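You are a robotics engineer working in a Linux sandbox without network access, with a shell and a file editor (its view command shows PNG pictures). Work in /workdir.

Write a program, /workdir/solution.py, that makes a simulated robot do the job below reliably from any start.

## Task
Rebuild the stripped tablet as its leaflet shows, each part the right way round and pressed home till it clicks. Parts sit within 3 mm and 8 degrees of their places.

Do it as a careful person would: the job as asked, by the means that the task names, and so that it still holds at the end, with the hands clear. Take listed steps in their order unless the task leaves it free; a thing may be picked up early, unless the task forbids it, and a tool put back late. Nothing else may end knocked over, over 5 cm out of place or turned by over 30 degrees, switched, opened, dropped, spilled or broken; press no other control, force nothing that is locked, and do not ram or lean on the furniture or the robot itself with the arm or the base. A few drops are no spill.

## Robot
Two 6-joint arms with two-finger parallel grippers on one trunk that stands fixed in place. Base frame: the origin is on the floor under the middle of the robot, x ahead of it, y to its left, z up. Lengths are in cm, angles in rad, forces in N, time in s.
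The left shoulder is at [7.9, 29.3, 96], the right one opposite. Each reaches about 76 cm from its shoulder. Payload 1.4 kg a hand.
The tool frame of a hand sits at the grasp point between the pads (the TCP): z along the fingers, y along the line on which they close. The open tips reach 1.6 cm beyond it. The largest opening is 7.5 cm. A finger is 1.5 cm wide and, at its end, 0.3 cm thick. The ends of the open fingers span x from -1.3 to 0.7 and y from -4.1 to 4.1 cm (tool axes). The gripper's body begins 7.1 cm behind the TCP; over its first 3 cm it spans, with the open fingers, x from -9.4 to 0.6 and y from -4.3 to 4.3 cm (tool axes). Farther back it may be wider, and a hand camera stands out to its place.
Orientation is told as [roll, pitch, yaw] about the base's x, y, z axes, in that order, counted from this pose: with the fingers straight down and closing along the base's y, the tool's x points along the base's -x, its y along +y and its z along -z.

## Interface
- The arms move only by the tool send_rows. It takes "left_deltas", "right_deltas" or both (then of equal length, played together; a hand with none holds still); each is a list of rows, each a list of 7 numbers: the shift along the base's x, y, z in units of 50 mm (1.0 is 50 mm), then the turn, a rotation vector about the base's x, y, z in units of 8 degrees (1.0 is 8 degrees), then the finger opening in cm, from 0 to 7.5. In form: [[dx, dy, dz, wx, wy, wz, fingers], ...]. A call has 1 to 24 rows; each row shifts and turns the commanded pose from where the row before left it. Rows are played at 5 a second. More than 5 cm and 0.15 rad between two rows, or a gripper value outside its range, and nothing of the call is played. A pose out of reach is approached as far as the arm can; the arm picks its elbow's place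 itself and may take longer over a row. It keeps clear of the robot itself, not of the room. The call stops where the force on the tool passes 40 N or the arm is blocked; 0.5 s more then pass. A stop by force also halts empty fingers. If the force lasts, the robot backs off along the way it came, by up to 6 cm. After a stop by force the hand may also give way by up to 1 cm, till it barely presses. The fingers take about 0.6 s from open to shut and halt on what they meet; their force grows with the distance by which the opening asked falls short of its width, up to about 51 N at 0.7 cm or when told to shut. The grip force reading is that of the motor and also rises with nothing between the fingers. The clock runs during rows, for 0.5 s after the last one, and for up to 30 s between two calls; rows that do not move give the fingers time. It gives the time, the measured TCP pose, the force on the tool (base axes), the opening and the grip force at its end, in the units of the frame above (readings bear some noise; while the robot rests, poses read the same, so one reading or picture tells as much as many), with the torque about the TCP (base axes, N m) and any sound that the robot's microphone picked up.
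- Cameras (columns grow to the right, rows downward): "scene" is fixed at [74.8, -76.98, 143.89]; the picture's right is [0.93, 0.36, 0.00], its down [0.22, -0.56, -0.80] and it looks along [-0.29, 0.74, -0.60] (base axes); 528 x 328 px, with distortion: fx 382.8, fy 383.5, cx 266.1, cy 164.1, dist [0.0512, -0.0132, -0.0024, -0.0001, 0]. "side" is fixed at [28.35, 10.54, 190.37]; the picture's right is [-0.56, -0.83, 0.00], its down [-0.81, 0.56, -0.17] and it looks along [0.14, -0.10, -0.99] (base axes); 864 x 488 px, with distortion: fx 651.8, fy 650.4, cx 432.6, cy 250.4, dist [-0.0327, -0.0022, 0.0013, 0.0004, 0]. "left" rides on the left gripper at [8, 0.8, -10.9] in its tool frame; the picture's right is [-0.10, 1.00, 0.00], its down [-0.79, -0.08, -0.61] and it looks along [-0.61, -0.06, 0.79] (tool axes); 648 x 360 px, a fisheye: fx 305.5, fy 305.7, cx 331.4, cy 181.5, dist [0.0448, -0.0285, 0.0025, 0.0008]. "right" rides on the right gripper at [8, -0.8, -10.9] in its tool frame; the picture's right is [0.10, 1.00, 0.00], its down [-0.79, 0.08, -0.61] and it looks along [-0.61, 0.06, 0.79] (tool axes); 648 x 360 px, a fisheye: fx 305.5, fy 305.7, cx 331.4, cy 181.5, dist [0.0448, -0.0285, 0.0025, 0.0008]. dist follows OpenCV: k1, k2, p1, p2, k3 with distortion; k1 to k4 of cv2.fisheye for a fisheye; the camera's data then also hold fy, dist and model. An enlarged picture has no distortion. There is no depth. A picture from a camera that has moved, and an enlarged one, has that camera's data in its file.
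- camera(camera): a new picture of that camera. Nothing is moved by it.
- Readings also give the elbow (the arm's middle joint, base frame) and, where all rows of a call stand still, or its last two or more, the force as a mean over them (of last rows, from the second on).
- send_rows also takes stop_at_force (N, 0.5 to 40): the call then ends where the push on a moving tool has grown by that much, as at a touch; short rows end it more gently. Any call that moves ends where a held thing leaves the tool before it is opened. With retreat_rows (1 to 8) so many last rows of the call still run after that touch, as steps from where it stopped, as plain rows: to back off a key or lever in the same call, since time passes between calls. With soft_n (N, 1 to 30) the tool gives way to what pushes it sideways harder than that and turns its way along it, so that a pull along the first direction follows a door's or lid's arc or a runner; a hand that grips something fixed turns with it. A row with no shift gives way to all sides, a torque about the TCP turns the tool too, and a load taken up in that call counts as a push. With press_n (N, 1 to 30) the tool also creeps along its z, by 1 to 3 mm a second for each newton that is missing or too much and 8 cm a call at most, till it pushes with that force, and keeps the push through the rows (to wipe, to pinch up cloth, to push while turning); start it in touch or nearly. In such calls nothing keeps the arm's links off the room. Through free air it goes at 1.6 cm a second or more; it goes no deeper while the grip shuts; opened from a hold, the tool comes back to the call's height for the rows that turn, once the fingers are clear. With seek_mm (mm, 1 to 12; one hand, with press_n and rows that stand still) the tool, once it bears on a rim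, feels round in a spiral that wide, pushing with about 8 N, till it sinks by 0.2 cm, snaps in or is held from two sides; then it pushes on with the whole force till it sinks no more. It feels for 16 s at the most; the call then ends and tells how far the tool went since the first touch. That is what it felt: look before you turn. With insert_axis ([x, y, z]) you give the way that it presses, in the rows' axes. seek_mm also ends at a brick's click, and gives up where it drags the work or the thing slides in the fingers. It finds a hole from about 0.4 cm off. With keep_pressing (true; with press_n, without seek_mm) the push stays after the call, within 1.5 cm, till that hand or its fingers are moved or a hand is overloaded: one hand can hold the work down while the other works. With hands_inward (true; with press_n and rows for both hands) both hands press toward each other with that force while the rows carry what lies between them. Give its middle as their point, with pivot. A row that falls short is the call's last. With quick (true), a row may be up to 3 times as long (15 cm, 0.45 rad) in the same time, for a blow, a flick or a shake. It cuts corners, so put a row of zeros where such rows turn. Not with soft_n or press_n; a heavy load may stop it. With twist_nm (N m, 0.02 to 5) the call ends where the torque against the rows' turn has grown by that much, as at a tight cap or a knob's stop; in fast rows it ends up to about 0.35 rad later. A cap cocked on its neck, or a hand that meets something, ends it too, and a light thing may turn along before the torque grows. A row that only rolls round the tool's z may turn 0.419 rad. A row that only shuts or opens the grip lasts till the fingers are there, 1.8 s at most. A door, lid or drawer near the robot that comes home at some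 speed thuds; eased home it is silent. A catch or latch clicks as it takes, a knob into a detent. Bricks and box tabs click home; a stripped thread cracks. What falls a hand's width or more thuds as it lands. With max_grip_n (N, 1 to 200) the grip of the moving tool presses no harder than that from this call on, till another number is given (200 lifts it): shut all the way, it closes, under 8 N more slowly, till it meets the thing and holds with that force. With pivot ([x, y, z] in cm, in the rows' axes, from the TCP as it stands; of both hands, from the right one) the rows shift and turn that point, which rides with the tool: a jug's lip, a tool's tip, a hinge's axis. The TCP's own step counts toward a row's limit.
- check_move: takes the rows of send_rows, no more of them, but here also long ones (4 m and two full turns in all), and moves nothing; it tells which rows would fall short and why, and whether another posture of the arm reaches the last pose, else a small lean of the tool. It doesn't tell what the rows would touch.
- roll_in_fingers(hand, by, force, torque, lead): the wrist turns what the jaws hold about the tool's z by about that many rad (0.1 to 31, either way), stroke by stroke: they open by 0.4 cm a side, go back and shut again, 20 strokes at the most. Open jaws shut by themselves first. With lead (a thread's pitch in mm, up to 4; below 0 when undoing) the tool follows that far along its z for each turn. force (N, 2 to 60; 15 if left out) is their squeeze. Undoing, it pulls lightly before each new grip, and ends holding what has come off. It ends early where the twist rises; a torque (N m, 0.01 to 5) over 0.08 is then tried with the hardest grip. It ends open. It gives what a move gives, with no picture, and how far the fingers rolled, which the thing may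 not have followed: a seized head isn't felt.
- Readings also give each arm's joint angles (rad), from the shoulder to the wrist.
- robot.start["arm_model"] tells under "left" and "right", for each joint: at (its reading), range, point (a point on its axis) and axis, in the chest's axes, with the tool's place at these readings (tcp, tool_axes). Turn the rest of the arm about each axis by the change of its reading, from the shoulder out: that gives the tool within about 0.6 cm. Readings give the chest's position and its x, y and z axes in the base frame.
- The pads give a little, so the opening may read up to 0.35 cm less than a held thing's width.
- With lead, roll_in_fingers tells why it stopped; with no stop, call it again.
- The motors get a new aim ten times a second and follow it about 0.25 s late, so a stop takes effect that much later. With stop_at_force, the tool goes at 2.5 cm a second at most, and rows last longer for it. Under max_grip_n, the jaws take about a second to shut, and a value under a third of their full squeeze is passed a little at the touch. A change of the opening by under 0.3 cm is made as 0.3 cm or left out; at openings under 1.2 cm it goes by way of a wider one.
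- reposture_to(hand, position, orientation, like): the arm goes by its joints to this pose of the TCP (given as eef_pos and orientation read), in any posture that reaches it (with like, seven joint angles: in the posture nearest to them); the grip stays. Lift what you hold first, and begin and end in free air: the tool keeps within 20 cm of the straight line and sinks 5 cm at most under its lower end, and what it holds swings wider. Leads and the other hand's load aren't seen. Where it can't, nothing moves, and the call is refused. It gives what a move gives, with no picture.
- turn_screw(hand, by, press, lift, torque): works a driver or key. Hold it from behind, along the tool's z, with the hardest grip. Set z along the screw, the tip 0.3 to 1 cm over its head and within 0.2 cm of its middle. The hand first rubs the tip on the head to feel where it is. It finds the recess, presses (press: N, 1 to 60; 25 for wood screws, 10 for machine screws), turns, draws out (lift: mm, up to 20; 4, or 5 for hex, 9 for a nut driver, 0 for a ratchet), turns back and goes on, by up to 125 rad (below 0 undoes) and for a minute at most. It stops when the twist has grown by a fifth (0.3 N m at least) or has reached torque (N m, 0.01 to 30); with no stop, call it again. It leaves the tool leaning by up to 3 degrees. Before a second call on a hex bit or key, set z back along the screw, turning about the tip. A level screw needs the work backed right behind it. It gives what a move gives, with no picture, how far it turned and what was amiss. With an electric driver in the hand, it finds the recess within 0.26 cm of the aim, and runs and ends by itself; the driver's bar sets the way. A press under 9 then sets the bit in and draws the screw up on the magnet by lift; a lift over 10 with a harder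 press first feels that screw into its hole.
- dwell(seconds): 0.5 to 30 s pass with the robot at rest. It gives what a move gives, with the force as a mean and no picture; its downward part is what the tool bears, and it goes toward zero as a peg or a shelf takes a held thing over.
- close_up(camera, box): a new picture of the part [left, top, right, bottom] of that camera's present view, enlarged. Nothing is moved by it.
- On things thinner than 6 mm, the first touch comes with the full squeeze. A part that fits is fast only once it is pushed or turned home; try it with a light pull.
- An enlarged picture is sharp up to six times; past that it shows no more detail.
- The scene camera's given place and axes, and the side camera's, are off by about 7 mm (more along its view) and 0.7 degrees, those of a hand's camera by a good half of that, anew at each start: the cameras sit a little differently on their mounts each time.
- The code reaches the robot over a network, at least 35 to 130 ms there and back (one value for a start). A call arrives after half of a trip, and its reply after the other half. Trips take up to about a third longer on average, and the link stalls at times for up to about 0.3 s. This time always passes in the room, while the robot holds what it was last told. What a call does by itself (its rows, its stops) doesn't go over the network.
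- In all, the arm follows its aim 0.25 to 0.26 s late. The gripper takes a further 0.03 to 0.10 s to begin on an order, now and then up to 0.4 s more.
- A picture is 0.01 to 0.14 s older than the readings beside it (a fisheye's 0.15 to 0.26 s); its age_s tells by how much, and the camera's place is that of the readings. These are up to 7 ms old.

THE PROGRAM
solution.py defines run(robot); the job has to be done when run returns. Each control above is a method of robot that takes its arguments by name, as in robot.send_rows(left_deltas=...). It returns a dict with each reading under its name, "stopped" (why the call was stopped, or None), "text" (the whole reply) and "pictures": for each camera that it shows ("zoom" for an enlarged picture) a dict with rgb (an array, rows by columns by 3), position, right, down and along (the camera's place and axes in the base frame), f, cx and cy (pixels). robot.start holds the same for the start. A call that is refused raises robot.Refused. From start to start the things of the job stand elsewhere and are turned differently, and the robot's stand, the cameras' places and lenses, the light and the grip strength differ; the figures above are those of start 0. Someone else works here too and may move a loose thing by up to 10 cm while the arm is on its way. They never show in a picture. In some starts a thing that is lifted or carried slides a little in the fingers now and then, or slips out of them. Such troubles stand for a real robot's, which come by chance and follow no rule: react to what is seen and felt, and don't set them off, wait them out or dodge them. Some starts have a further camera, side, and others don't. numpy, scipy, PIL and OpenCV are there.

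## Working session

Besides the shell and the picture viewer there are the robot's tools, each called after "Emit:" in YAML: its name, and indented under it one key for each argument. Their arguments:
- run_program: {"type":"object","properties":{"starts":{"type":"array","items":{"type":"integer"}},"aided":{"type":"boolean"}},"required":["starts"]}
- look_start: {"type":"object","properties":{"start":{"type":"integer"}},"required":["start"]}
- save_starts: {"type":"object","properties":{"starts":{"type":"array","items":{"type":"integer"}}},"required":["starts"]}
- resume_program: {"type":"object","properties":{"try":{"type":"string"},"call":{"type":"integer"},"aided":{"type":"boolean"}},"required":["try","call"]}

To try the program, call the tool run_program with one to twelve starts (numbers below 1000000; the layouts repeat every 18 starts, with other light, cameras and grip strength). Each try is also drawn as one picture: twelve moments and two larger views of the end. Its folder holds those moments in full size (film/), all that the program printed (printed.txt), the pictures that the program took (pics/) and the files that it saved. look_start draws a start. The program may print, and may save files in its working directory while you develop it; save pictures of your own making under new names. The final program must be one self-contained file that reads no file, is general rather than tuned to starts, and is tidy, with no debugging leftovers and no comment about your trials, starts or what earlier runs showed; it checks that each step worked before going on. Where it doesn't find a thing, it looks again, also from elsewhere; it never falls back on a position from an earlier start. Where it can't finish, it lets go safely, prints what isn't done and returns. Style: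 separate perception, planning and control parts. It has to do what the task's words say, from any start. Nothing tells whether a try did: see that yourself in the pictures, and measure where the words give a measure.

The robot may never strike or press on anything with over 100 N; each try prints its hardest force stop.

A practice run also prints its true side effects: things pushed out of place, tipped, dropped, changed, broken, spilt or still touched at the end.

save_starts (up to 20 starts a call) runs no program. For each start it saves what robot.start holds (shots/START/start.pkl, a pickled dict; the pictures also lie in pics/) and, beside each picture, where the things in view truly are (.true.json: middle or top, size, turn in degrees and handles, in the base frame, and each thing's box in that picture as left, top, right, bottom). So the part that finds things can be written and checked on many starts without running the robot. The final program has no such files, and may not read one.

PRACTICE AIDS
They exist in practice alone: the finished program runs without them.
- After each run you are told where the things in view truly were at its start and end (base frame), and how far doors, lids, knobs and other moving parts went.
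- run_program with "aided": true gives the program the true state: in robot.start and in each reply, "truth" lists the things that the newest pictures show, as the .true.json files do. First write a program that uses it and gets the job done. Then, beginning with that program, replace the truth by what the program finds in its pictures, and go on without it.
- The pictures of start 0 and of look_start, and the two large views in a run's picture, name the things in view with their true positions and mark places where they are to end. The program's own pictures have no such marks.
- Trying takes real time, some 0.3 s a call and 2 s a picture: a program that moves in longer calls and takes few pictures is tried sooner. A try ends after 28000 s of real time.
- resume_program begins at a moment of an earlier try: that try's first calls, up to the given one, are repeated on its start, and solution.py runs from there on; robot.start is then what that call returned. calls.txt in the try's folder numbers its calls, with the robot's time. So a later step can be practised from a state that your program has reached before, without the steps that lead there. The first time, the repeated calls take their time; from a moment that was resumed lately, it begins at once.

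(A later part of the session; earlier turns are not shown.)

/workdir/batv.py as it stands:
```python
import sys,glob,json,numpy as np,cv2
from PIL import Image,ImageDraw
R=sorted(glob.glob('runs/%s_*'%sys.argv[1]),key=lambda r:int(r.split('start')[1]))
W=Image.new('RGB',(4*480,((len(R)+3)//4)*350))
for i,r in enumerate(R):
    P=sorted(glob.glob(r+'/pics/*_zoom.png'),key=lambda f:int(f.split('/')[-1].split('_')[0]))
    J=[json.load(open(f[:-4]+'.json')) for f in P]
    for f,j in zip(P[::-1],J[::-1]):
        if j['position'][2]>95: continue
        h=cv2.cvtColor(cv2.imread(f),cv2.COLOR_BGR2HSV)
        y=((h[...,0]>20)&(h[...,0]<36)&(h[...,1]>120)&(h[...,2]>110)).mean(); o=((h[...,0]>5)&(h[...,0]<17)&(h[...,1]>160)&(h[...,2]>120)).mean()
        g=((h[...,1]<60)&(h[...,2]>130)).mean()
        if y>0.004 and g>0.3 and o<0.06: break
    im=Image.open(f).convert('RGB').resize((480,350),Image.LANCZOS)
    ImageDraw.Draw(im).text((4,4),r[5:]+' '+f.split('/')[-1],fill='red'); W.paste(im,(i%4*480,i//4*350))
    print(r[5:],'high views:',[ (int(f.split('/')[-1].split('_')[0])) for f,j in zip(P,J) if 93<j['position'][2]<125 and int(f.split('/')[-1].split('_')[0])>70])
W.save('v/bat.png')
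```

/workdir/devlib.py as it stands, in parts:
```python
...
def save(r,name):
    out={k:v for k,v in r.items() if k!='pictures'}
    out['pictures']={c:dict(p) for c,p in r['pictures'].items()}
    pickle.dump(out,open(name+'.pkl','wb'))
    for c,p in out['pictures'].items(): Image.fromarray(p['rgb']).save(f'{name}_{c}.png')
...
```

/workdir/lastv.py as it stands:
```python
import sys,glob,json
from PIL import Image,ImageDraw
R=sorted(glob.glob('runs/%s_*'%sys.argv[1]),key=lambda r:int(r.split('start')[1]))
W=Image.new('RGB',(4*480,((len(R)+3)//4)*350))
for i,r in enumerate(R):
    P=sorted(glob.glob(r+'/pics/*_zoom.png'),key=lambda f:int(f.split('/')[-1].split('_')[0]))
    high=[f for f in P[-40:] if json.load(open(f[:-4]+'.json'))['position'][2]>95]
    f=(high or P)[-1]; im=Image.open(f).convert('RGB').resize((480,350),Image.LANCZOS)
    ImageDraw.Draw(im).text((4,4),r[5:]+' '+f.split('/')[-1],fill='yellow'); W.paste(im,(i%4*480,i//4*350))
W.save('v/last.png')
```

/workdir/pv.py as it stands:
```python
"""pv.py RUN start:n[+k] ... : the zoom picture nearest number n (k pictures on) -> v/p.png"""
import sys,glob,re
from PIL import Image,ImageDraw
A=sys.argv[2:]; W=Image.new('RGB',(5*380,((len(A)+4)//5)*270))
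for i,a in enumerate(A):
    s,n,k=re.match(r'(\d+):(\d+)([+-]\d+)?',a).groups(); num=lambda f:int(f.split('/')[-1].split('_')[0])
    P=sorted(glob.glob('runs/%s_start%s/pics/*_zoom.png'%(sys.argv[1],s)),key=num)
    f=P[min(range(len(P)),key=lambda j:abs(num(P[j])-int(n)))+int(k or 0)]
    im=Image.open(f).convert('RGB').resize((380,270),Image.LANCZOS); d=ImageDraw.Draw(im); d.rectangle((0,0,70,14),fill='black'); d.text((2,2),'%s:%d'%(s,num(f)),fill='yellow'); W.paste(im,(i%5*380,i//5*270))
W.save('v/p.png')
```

```bash
cd /workdir; python lastv.py 058; python batv.py 058; ls runs/058_start230 | head -20; ls runs/058_start230/film; cat runs/058_start230/printed.txt | head -30
```

```text
058_start230 high views: [71, 77, 81, 1186, 1188, 1191, 1193, 1196, 1200, 1222, 1223]
058_start231 high views: [77, 85, 201, 204, 1385, 1550, 1553, 1614, 1616, 1619, 1621, 1624, 1626, 1628, 1631, 1635, 1655, 1656]
058_start232 high views: [76, 84, 87, 90, 98, 106, 107, 114, 120, 584, 1187, 1189, 1193, 1195, 1197, 1199, 1202, 1206, 1230, 1231]
058_start233 high views: [77, 81, 1131, 1357, 1359, 1361, 1364, 1367, 1370, 1374, 1397, 1398]
058_start234 high views: [77, 1249, 1391, 1393, 1395, 1397, 1399, 1402, 1406, 1429, 1430]
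058_start235 high views: [73, 76, 738, 886, 1048, 1051, 1195, 1198, 1200, 1203, 1205, 1208, 1212, 1235, 1236, 1262, 1263, 1286, 1287, 1290, 1309, 1310]
058_start236 high views: [72, 202, 1443, 1553, 1555, 1559, 1561, 1563, 1565, 1567, 1569, 1572, 1576, 1598, 1599]
058_start237 high views: [71, 75, 78, 1148, 1150, 1153, 1157, 1159, 1164, 1167, 1169, 1172, 1175, 1179, 1202, 1203]
058_start238 high views: [74, 80, 488, 489, 1172, 1175, 1358, 1361, 1418, 1420, 1422, 1426, 1428, 1431, 1434, 1438, 1464, 1465]
058_start239 high views: [71, 72, 79, 973, 1107, 1109, 1112, 1117, 1119, 1121, 1124, 1127, 1131, 1154, 1155]
058_start240 high views: [80, 86, 1254, 1256, 1258, 1261, 1263, 1265, 1268, 1272, 1292, 1293]
058_start241 high views: [81, 422, 423, 1211, 1214, 1240, 1244, 1357, 1360, 1463, 1465, 1467, 1469, 1471, 1474, 1478, 1504, 1505]
calls.txt
film
film.png
pics
printed.txt
solution.py
00_0s.png
01_59s.png
02_138s.png
03_195s.png
04_278s.png
05_387s.png
06_592s.png
07_813s.png
08_1001s.png
09_1179s.png
10_1454s.png
11_1676s.png
Done: every part has clicked home.
```

View /workdir/v/last.png

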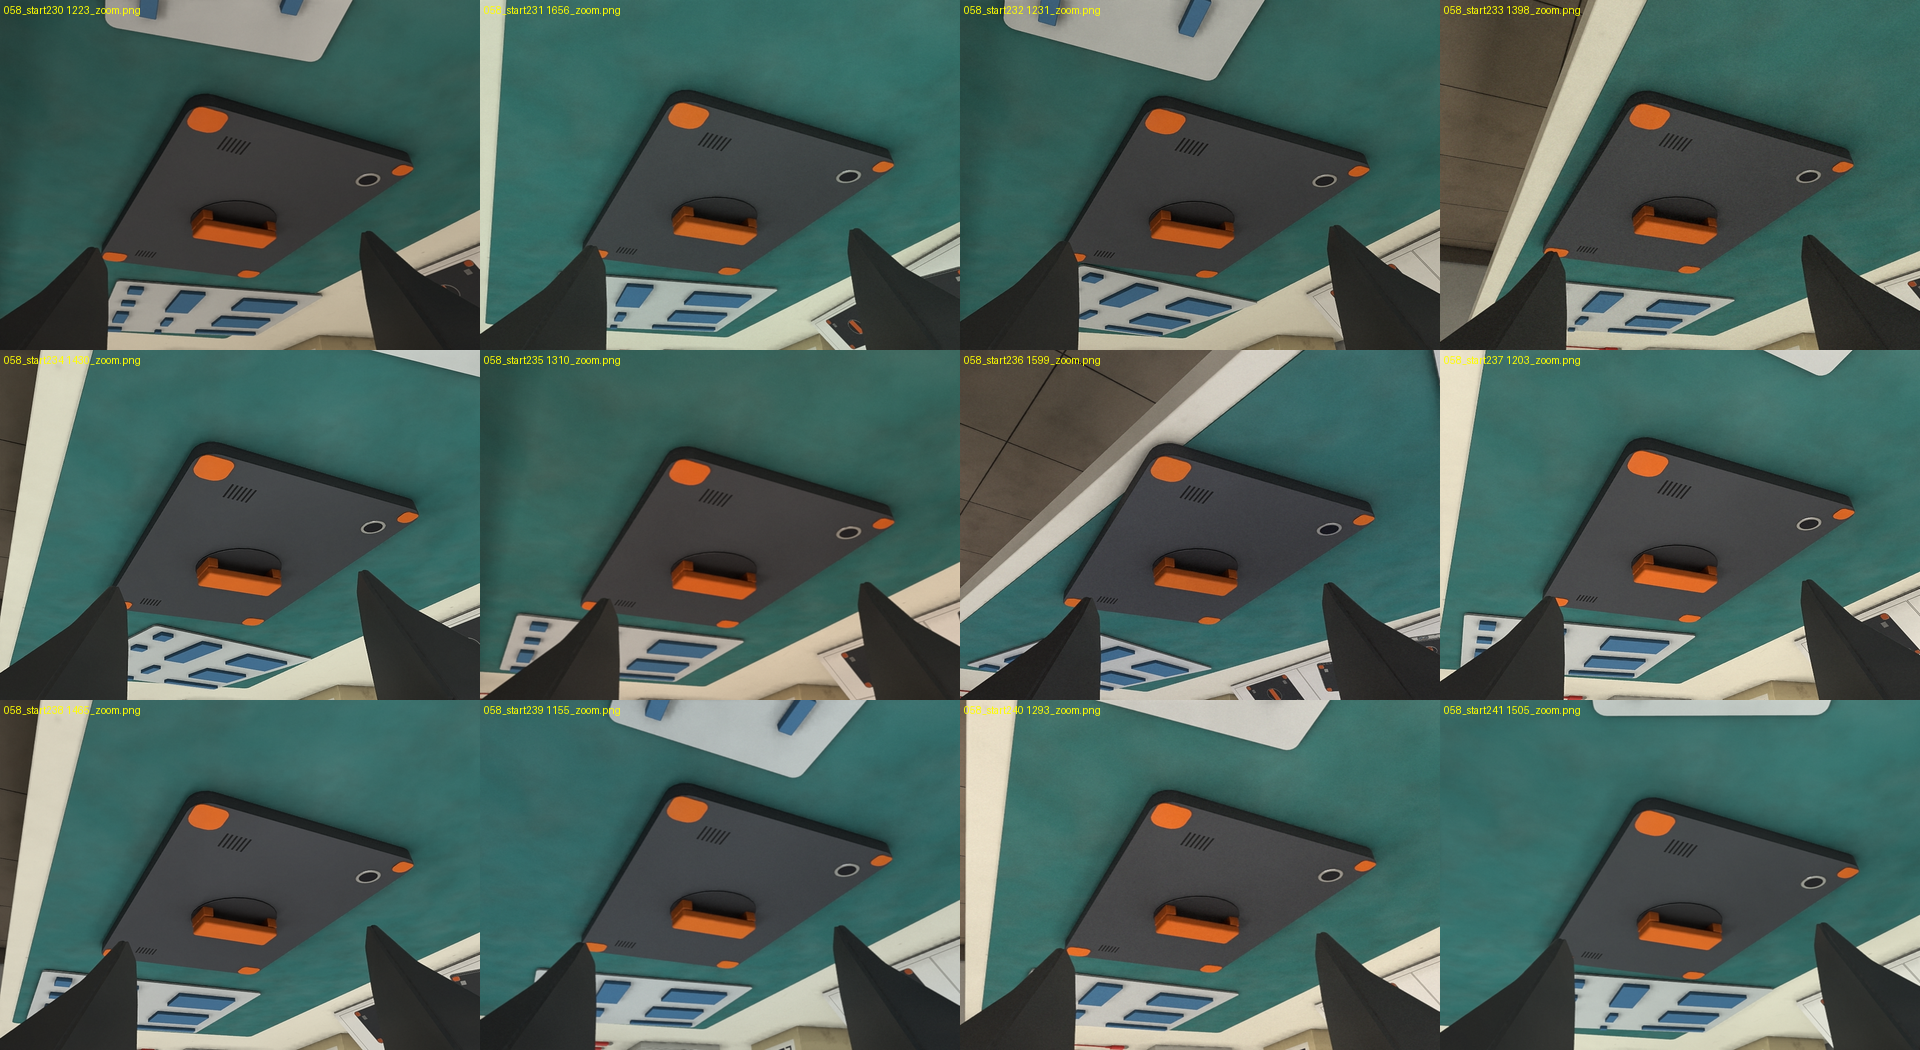

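View /workdir/v/bat.png

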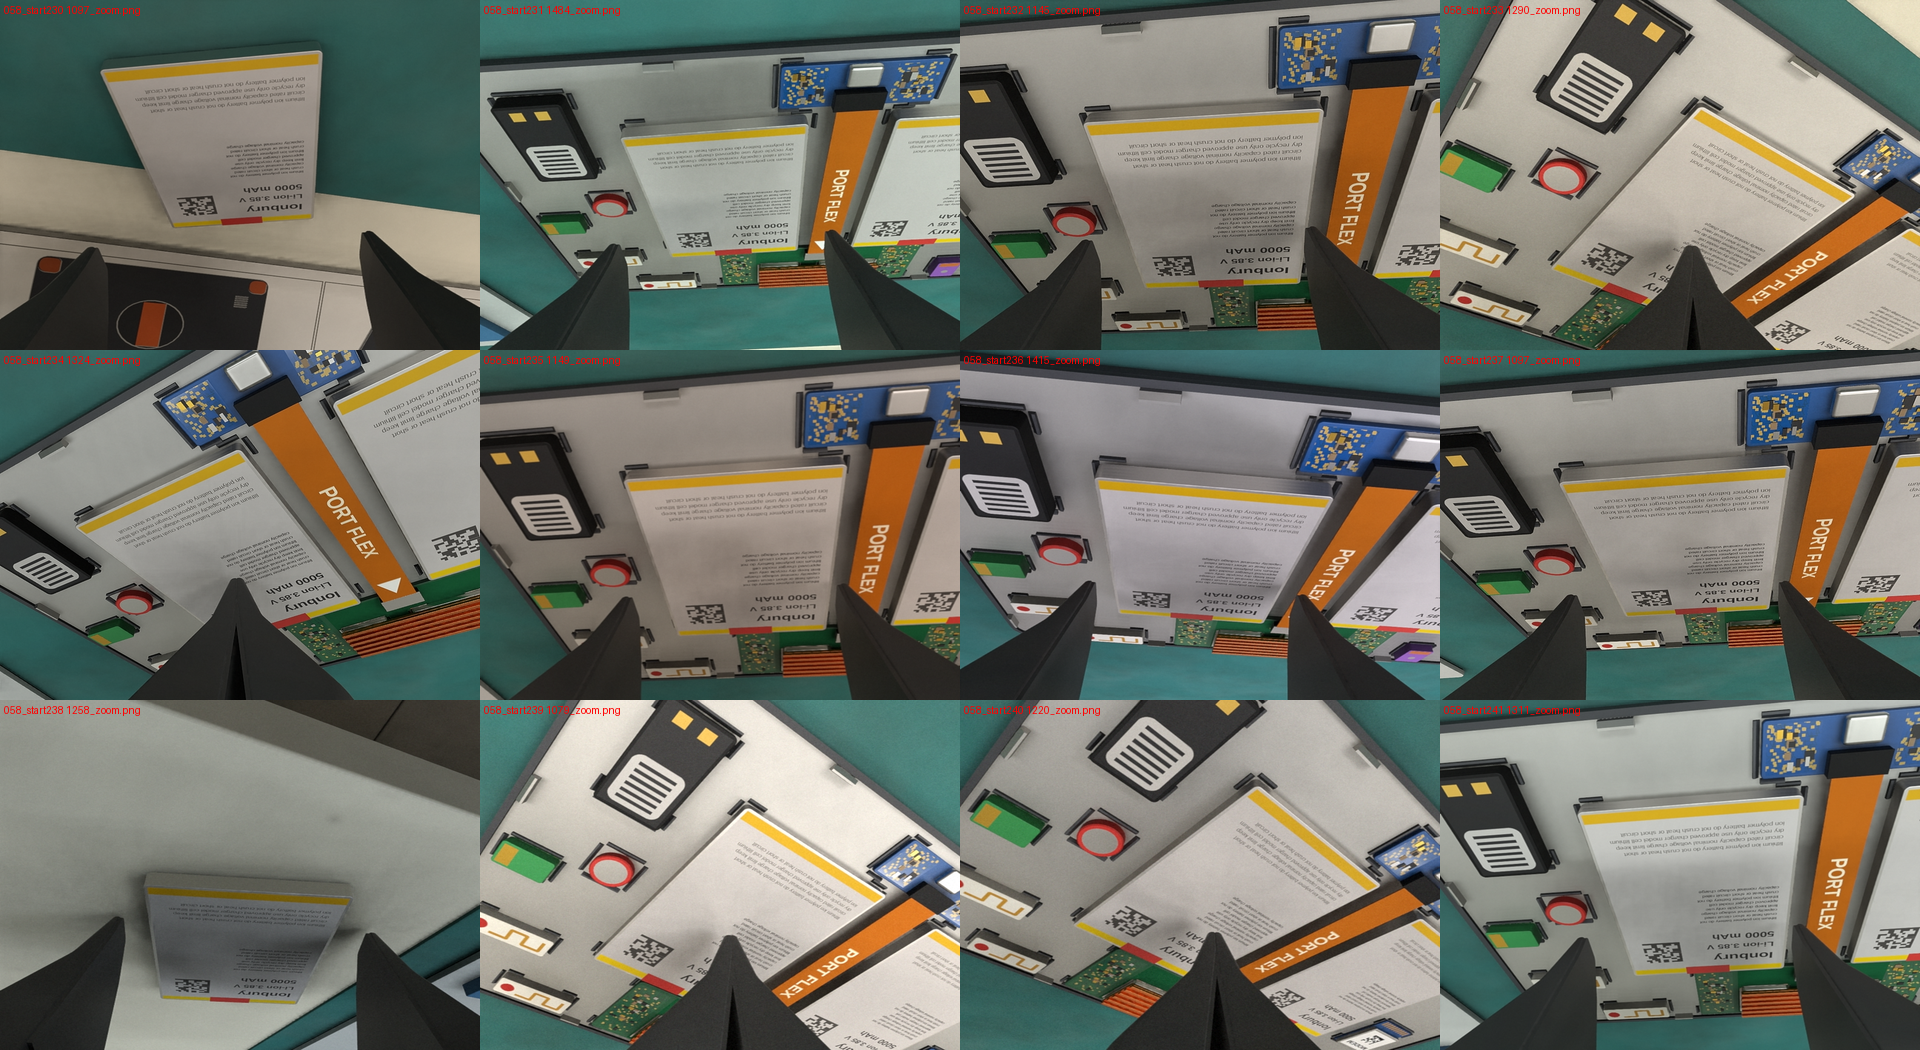

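```bash
cd /workdir; for s in 230 236 238; do echo == $s; grep -n -i "click\|thud" runs/058_start$s/calls.txt | tail -5 | cut -c1-200; done; head -5 runs/058_start230/calls.txt | cut -c1-250; cat > seq.py <<'E'
import sys,glob,json
from PIL import Image,ImageDraw
r,s,a,b=sys.argv[1],sys.argv[2],int(sys.argv[3]),int(sys.argv[4]); out=sys.argv[5]; N=int(sys.argv[6]) if len(sys.argv)>6 else 30
num=lambda f:int(f.split('/')[-1].split('_')[0])
P=[f for f in sorted(glob.glob('runs/%s_start%s/pics/*_zoom.png'%(r,s)),key=num) if a<=num(f)<=b]
if len(P)>N: P=[P[round(i*(len(P)-1)/(N-1))] for i in range(N)]
W=Image.new('RGB',(6*320,((len(P)+5)//6)*220))
for i,f in enumerate(P):
    im=Image.open(f).convert('RGB').resize((320,220),Image.LANCZOS); d=ImageDraw.Draw(im); d.rectangle((0,0,70,14),fill='black'); d.text((2,2),'%s:%d'%(s,num(f)),fill='yellow'); W.paste(im,(i%6*320,i//6*220))
W.save(out)
E
python seq.py 058 230 1040 1190 v/a.png 24; python seq.py 058 238 1150 1420 v/b.png 36
```

```text
== 230
== 236
== 238
1 0.8 s reposture_to
2 5.2 s send_rows
3 6.1 s reposture_to
4 8.9 s send_rows
5 9.1 s camera
```

View /workdir/v/a.png

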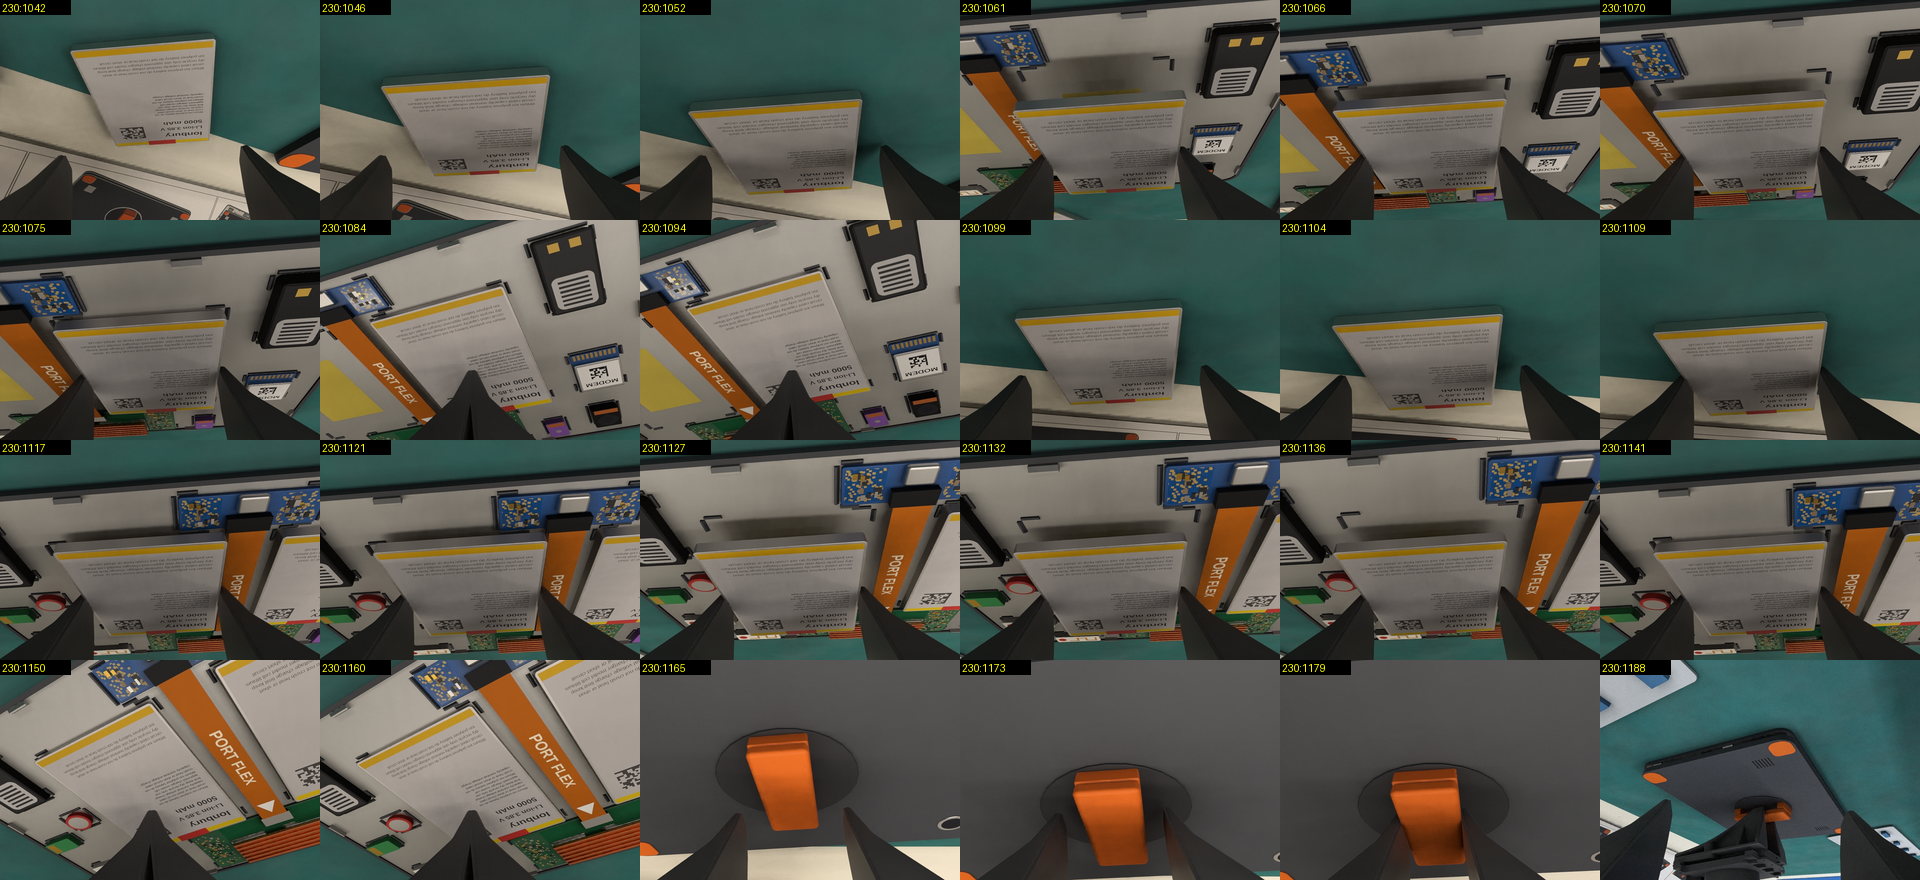

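View /workdir/v/b.png

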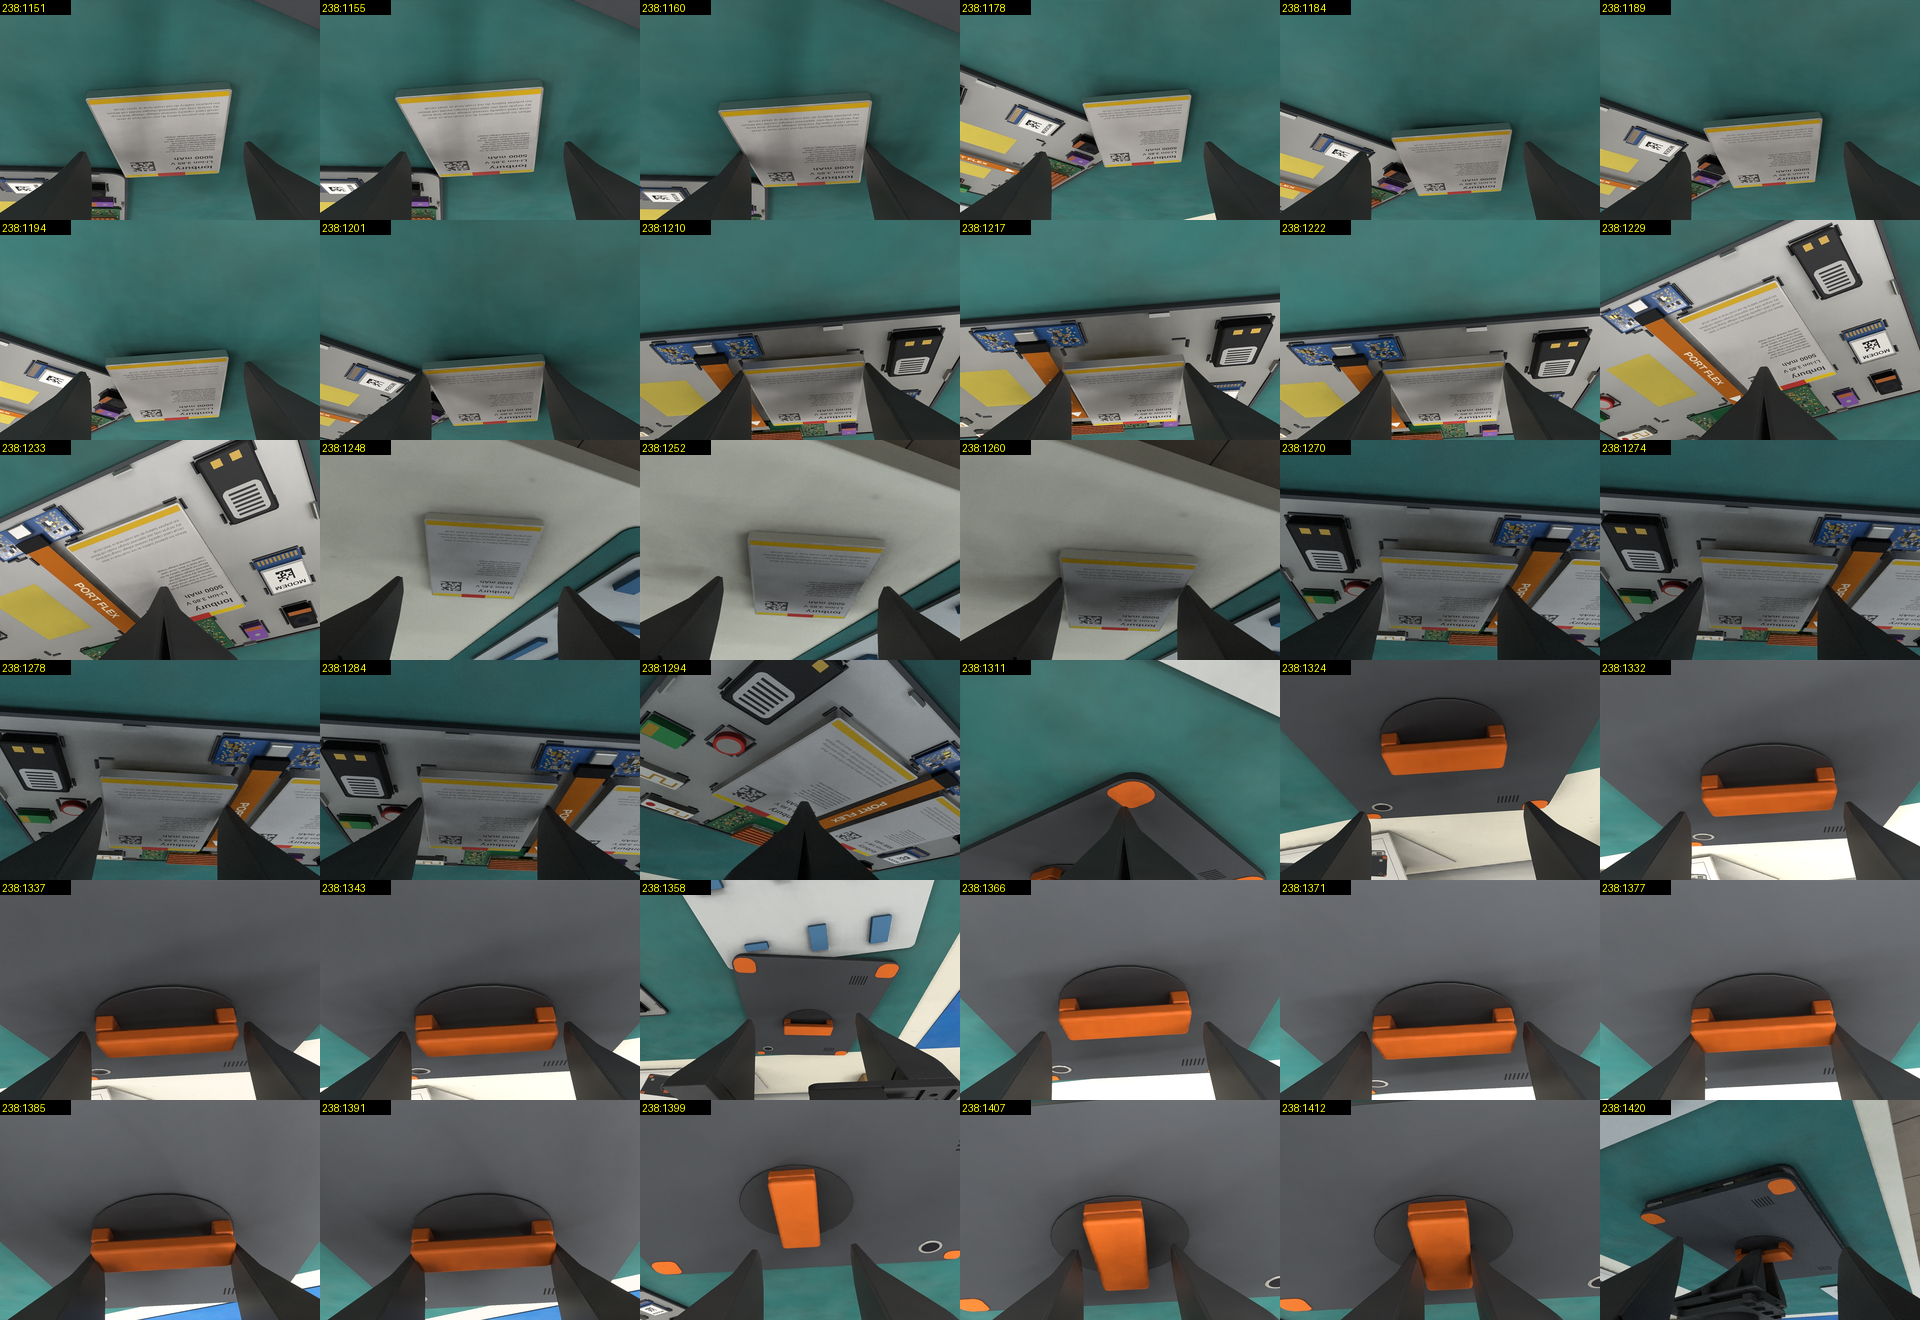

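```bash
cd /workdir; a=""; for e in 231:201 231:1385 232:584 233:1131 234:1249 235:738 235:886; do a="$a $e-2 $e-1 $e $e+1 $e+2"; done; python pv.py 058 $a; cp v/p.png v/a.png; a=""; for e in 235:1048 236:202 236:1443 238:488 238:1172 239:973; do a="$a $e-2 $e-1 $e $e+1 $e+2"; done; python pv.py 058 $a; cp v/p.png v/b.png;  a=""; for e in 241:422 241:1211 241:1240 241:1357 231:1550; do a="$a $e-2 $e-1 $e $e+1 $e+2"; done; python pv.py 058 $a; cp v/p.png v/c.png
```

```text
(no output)
```

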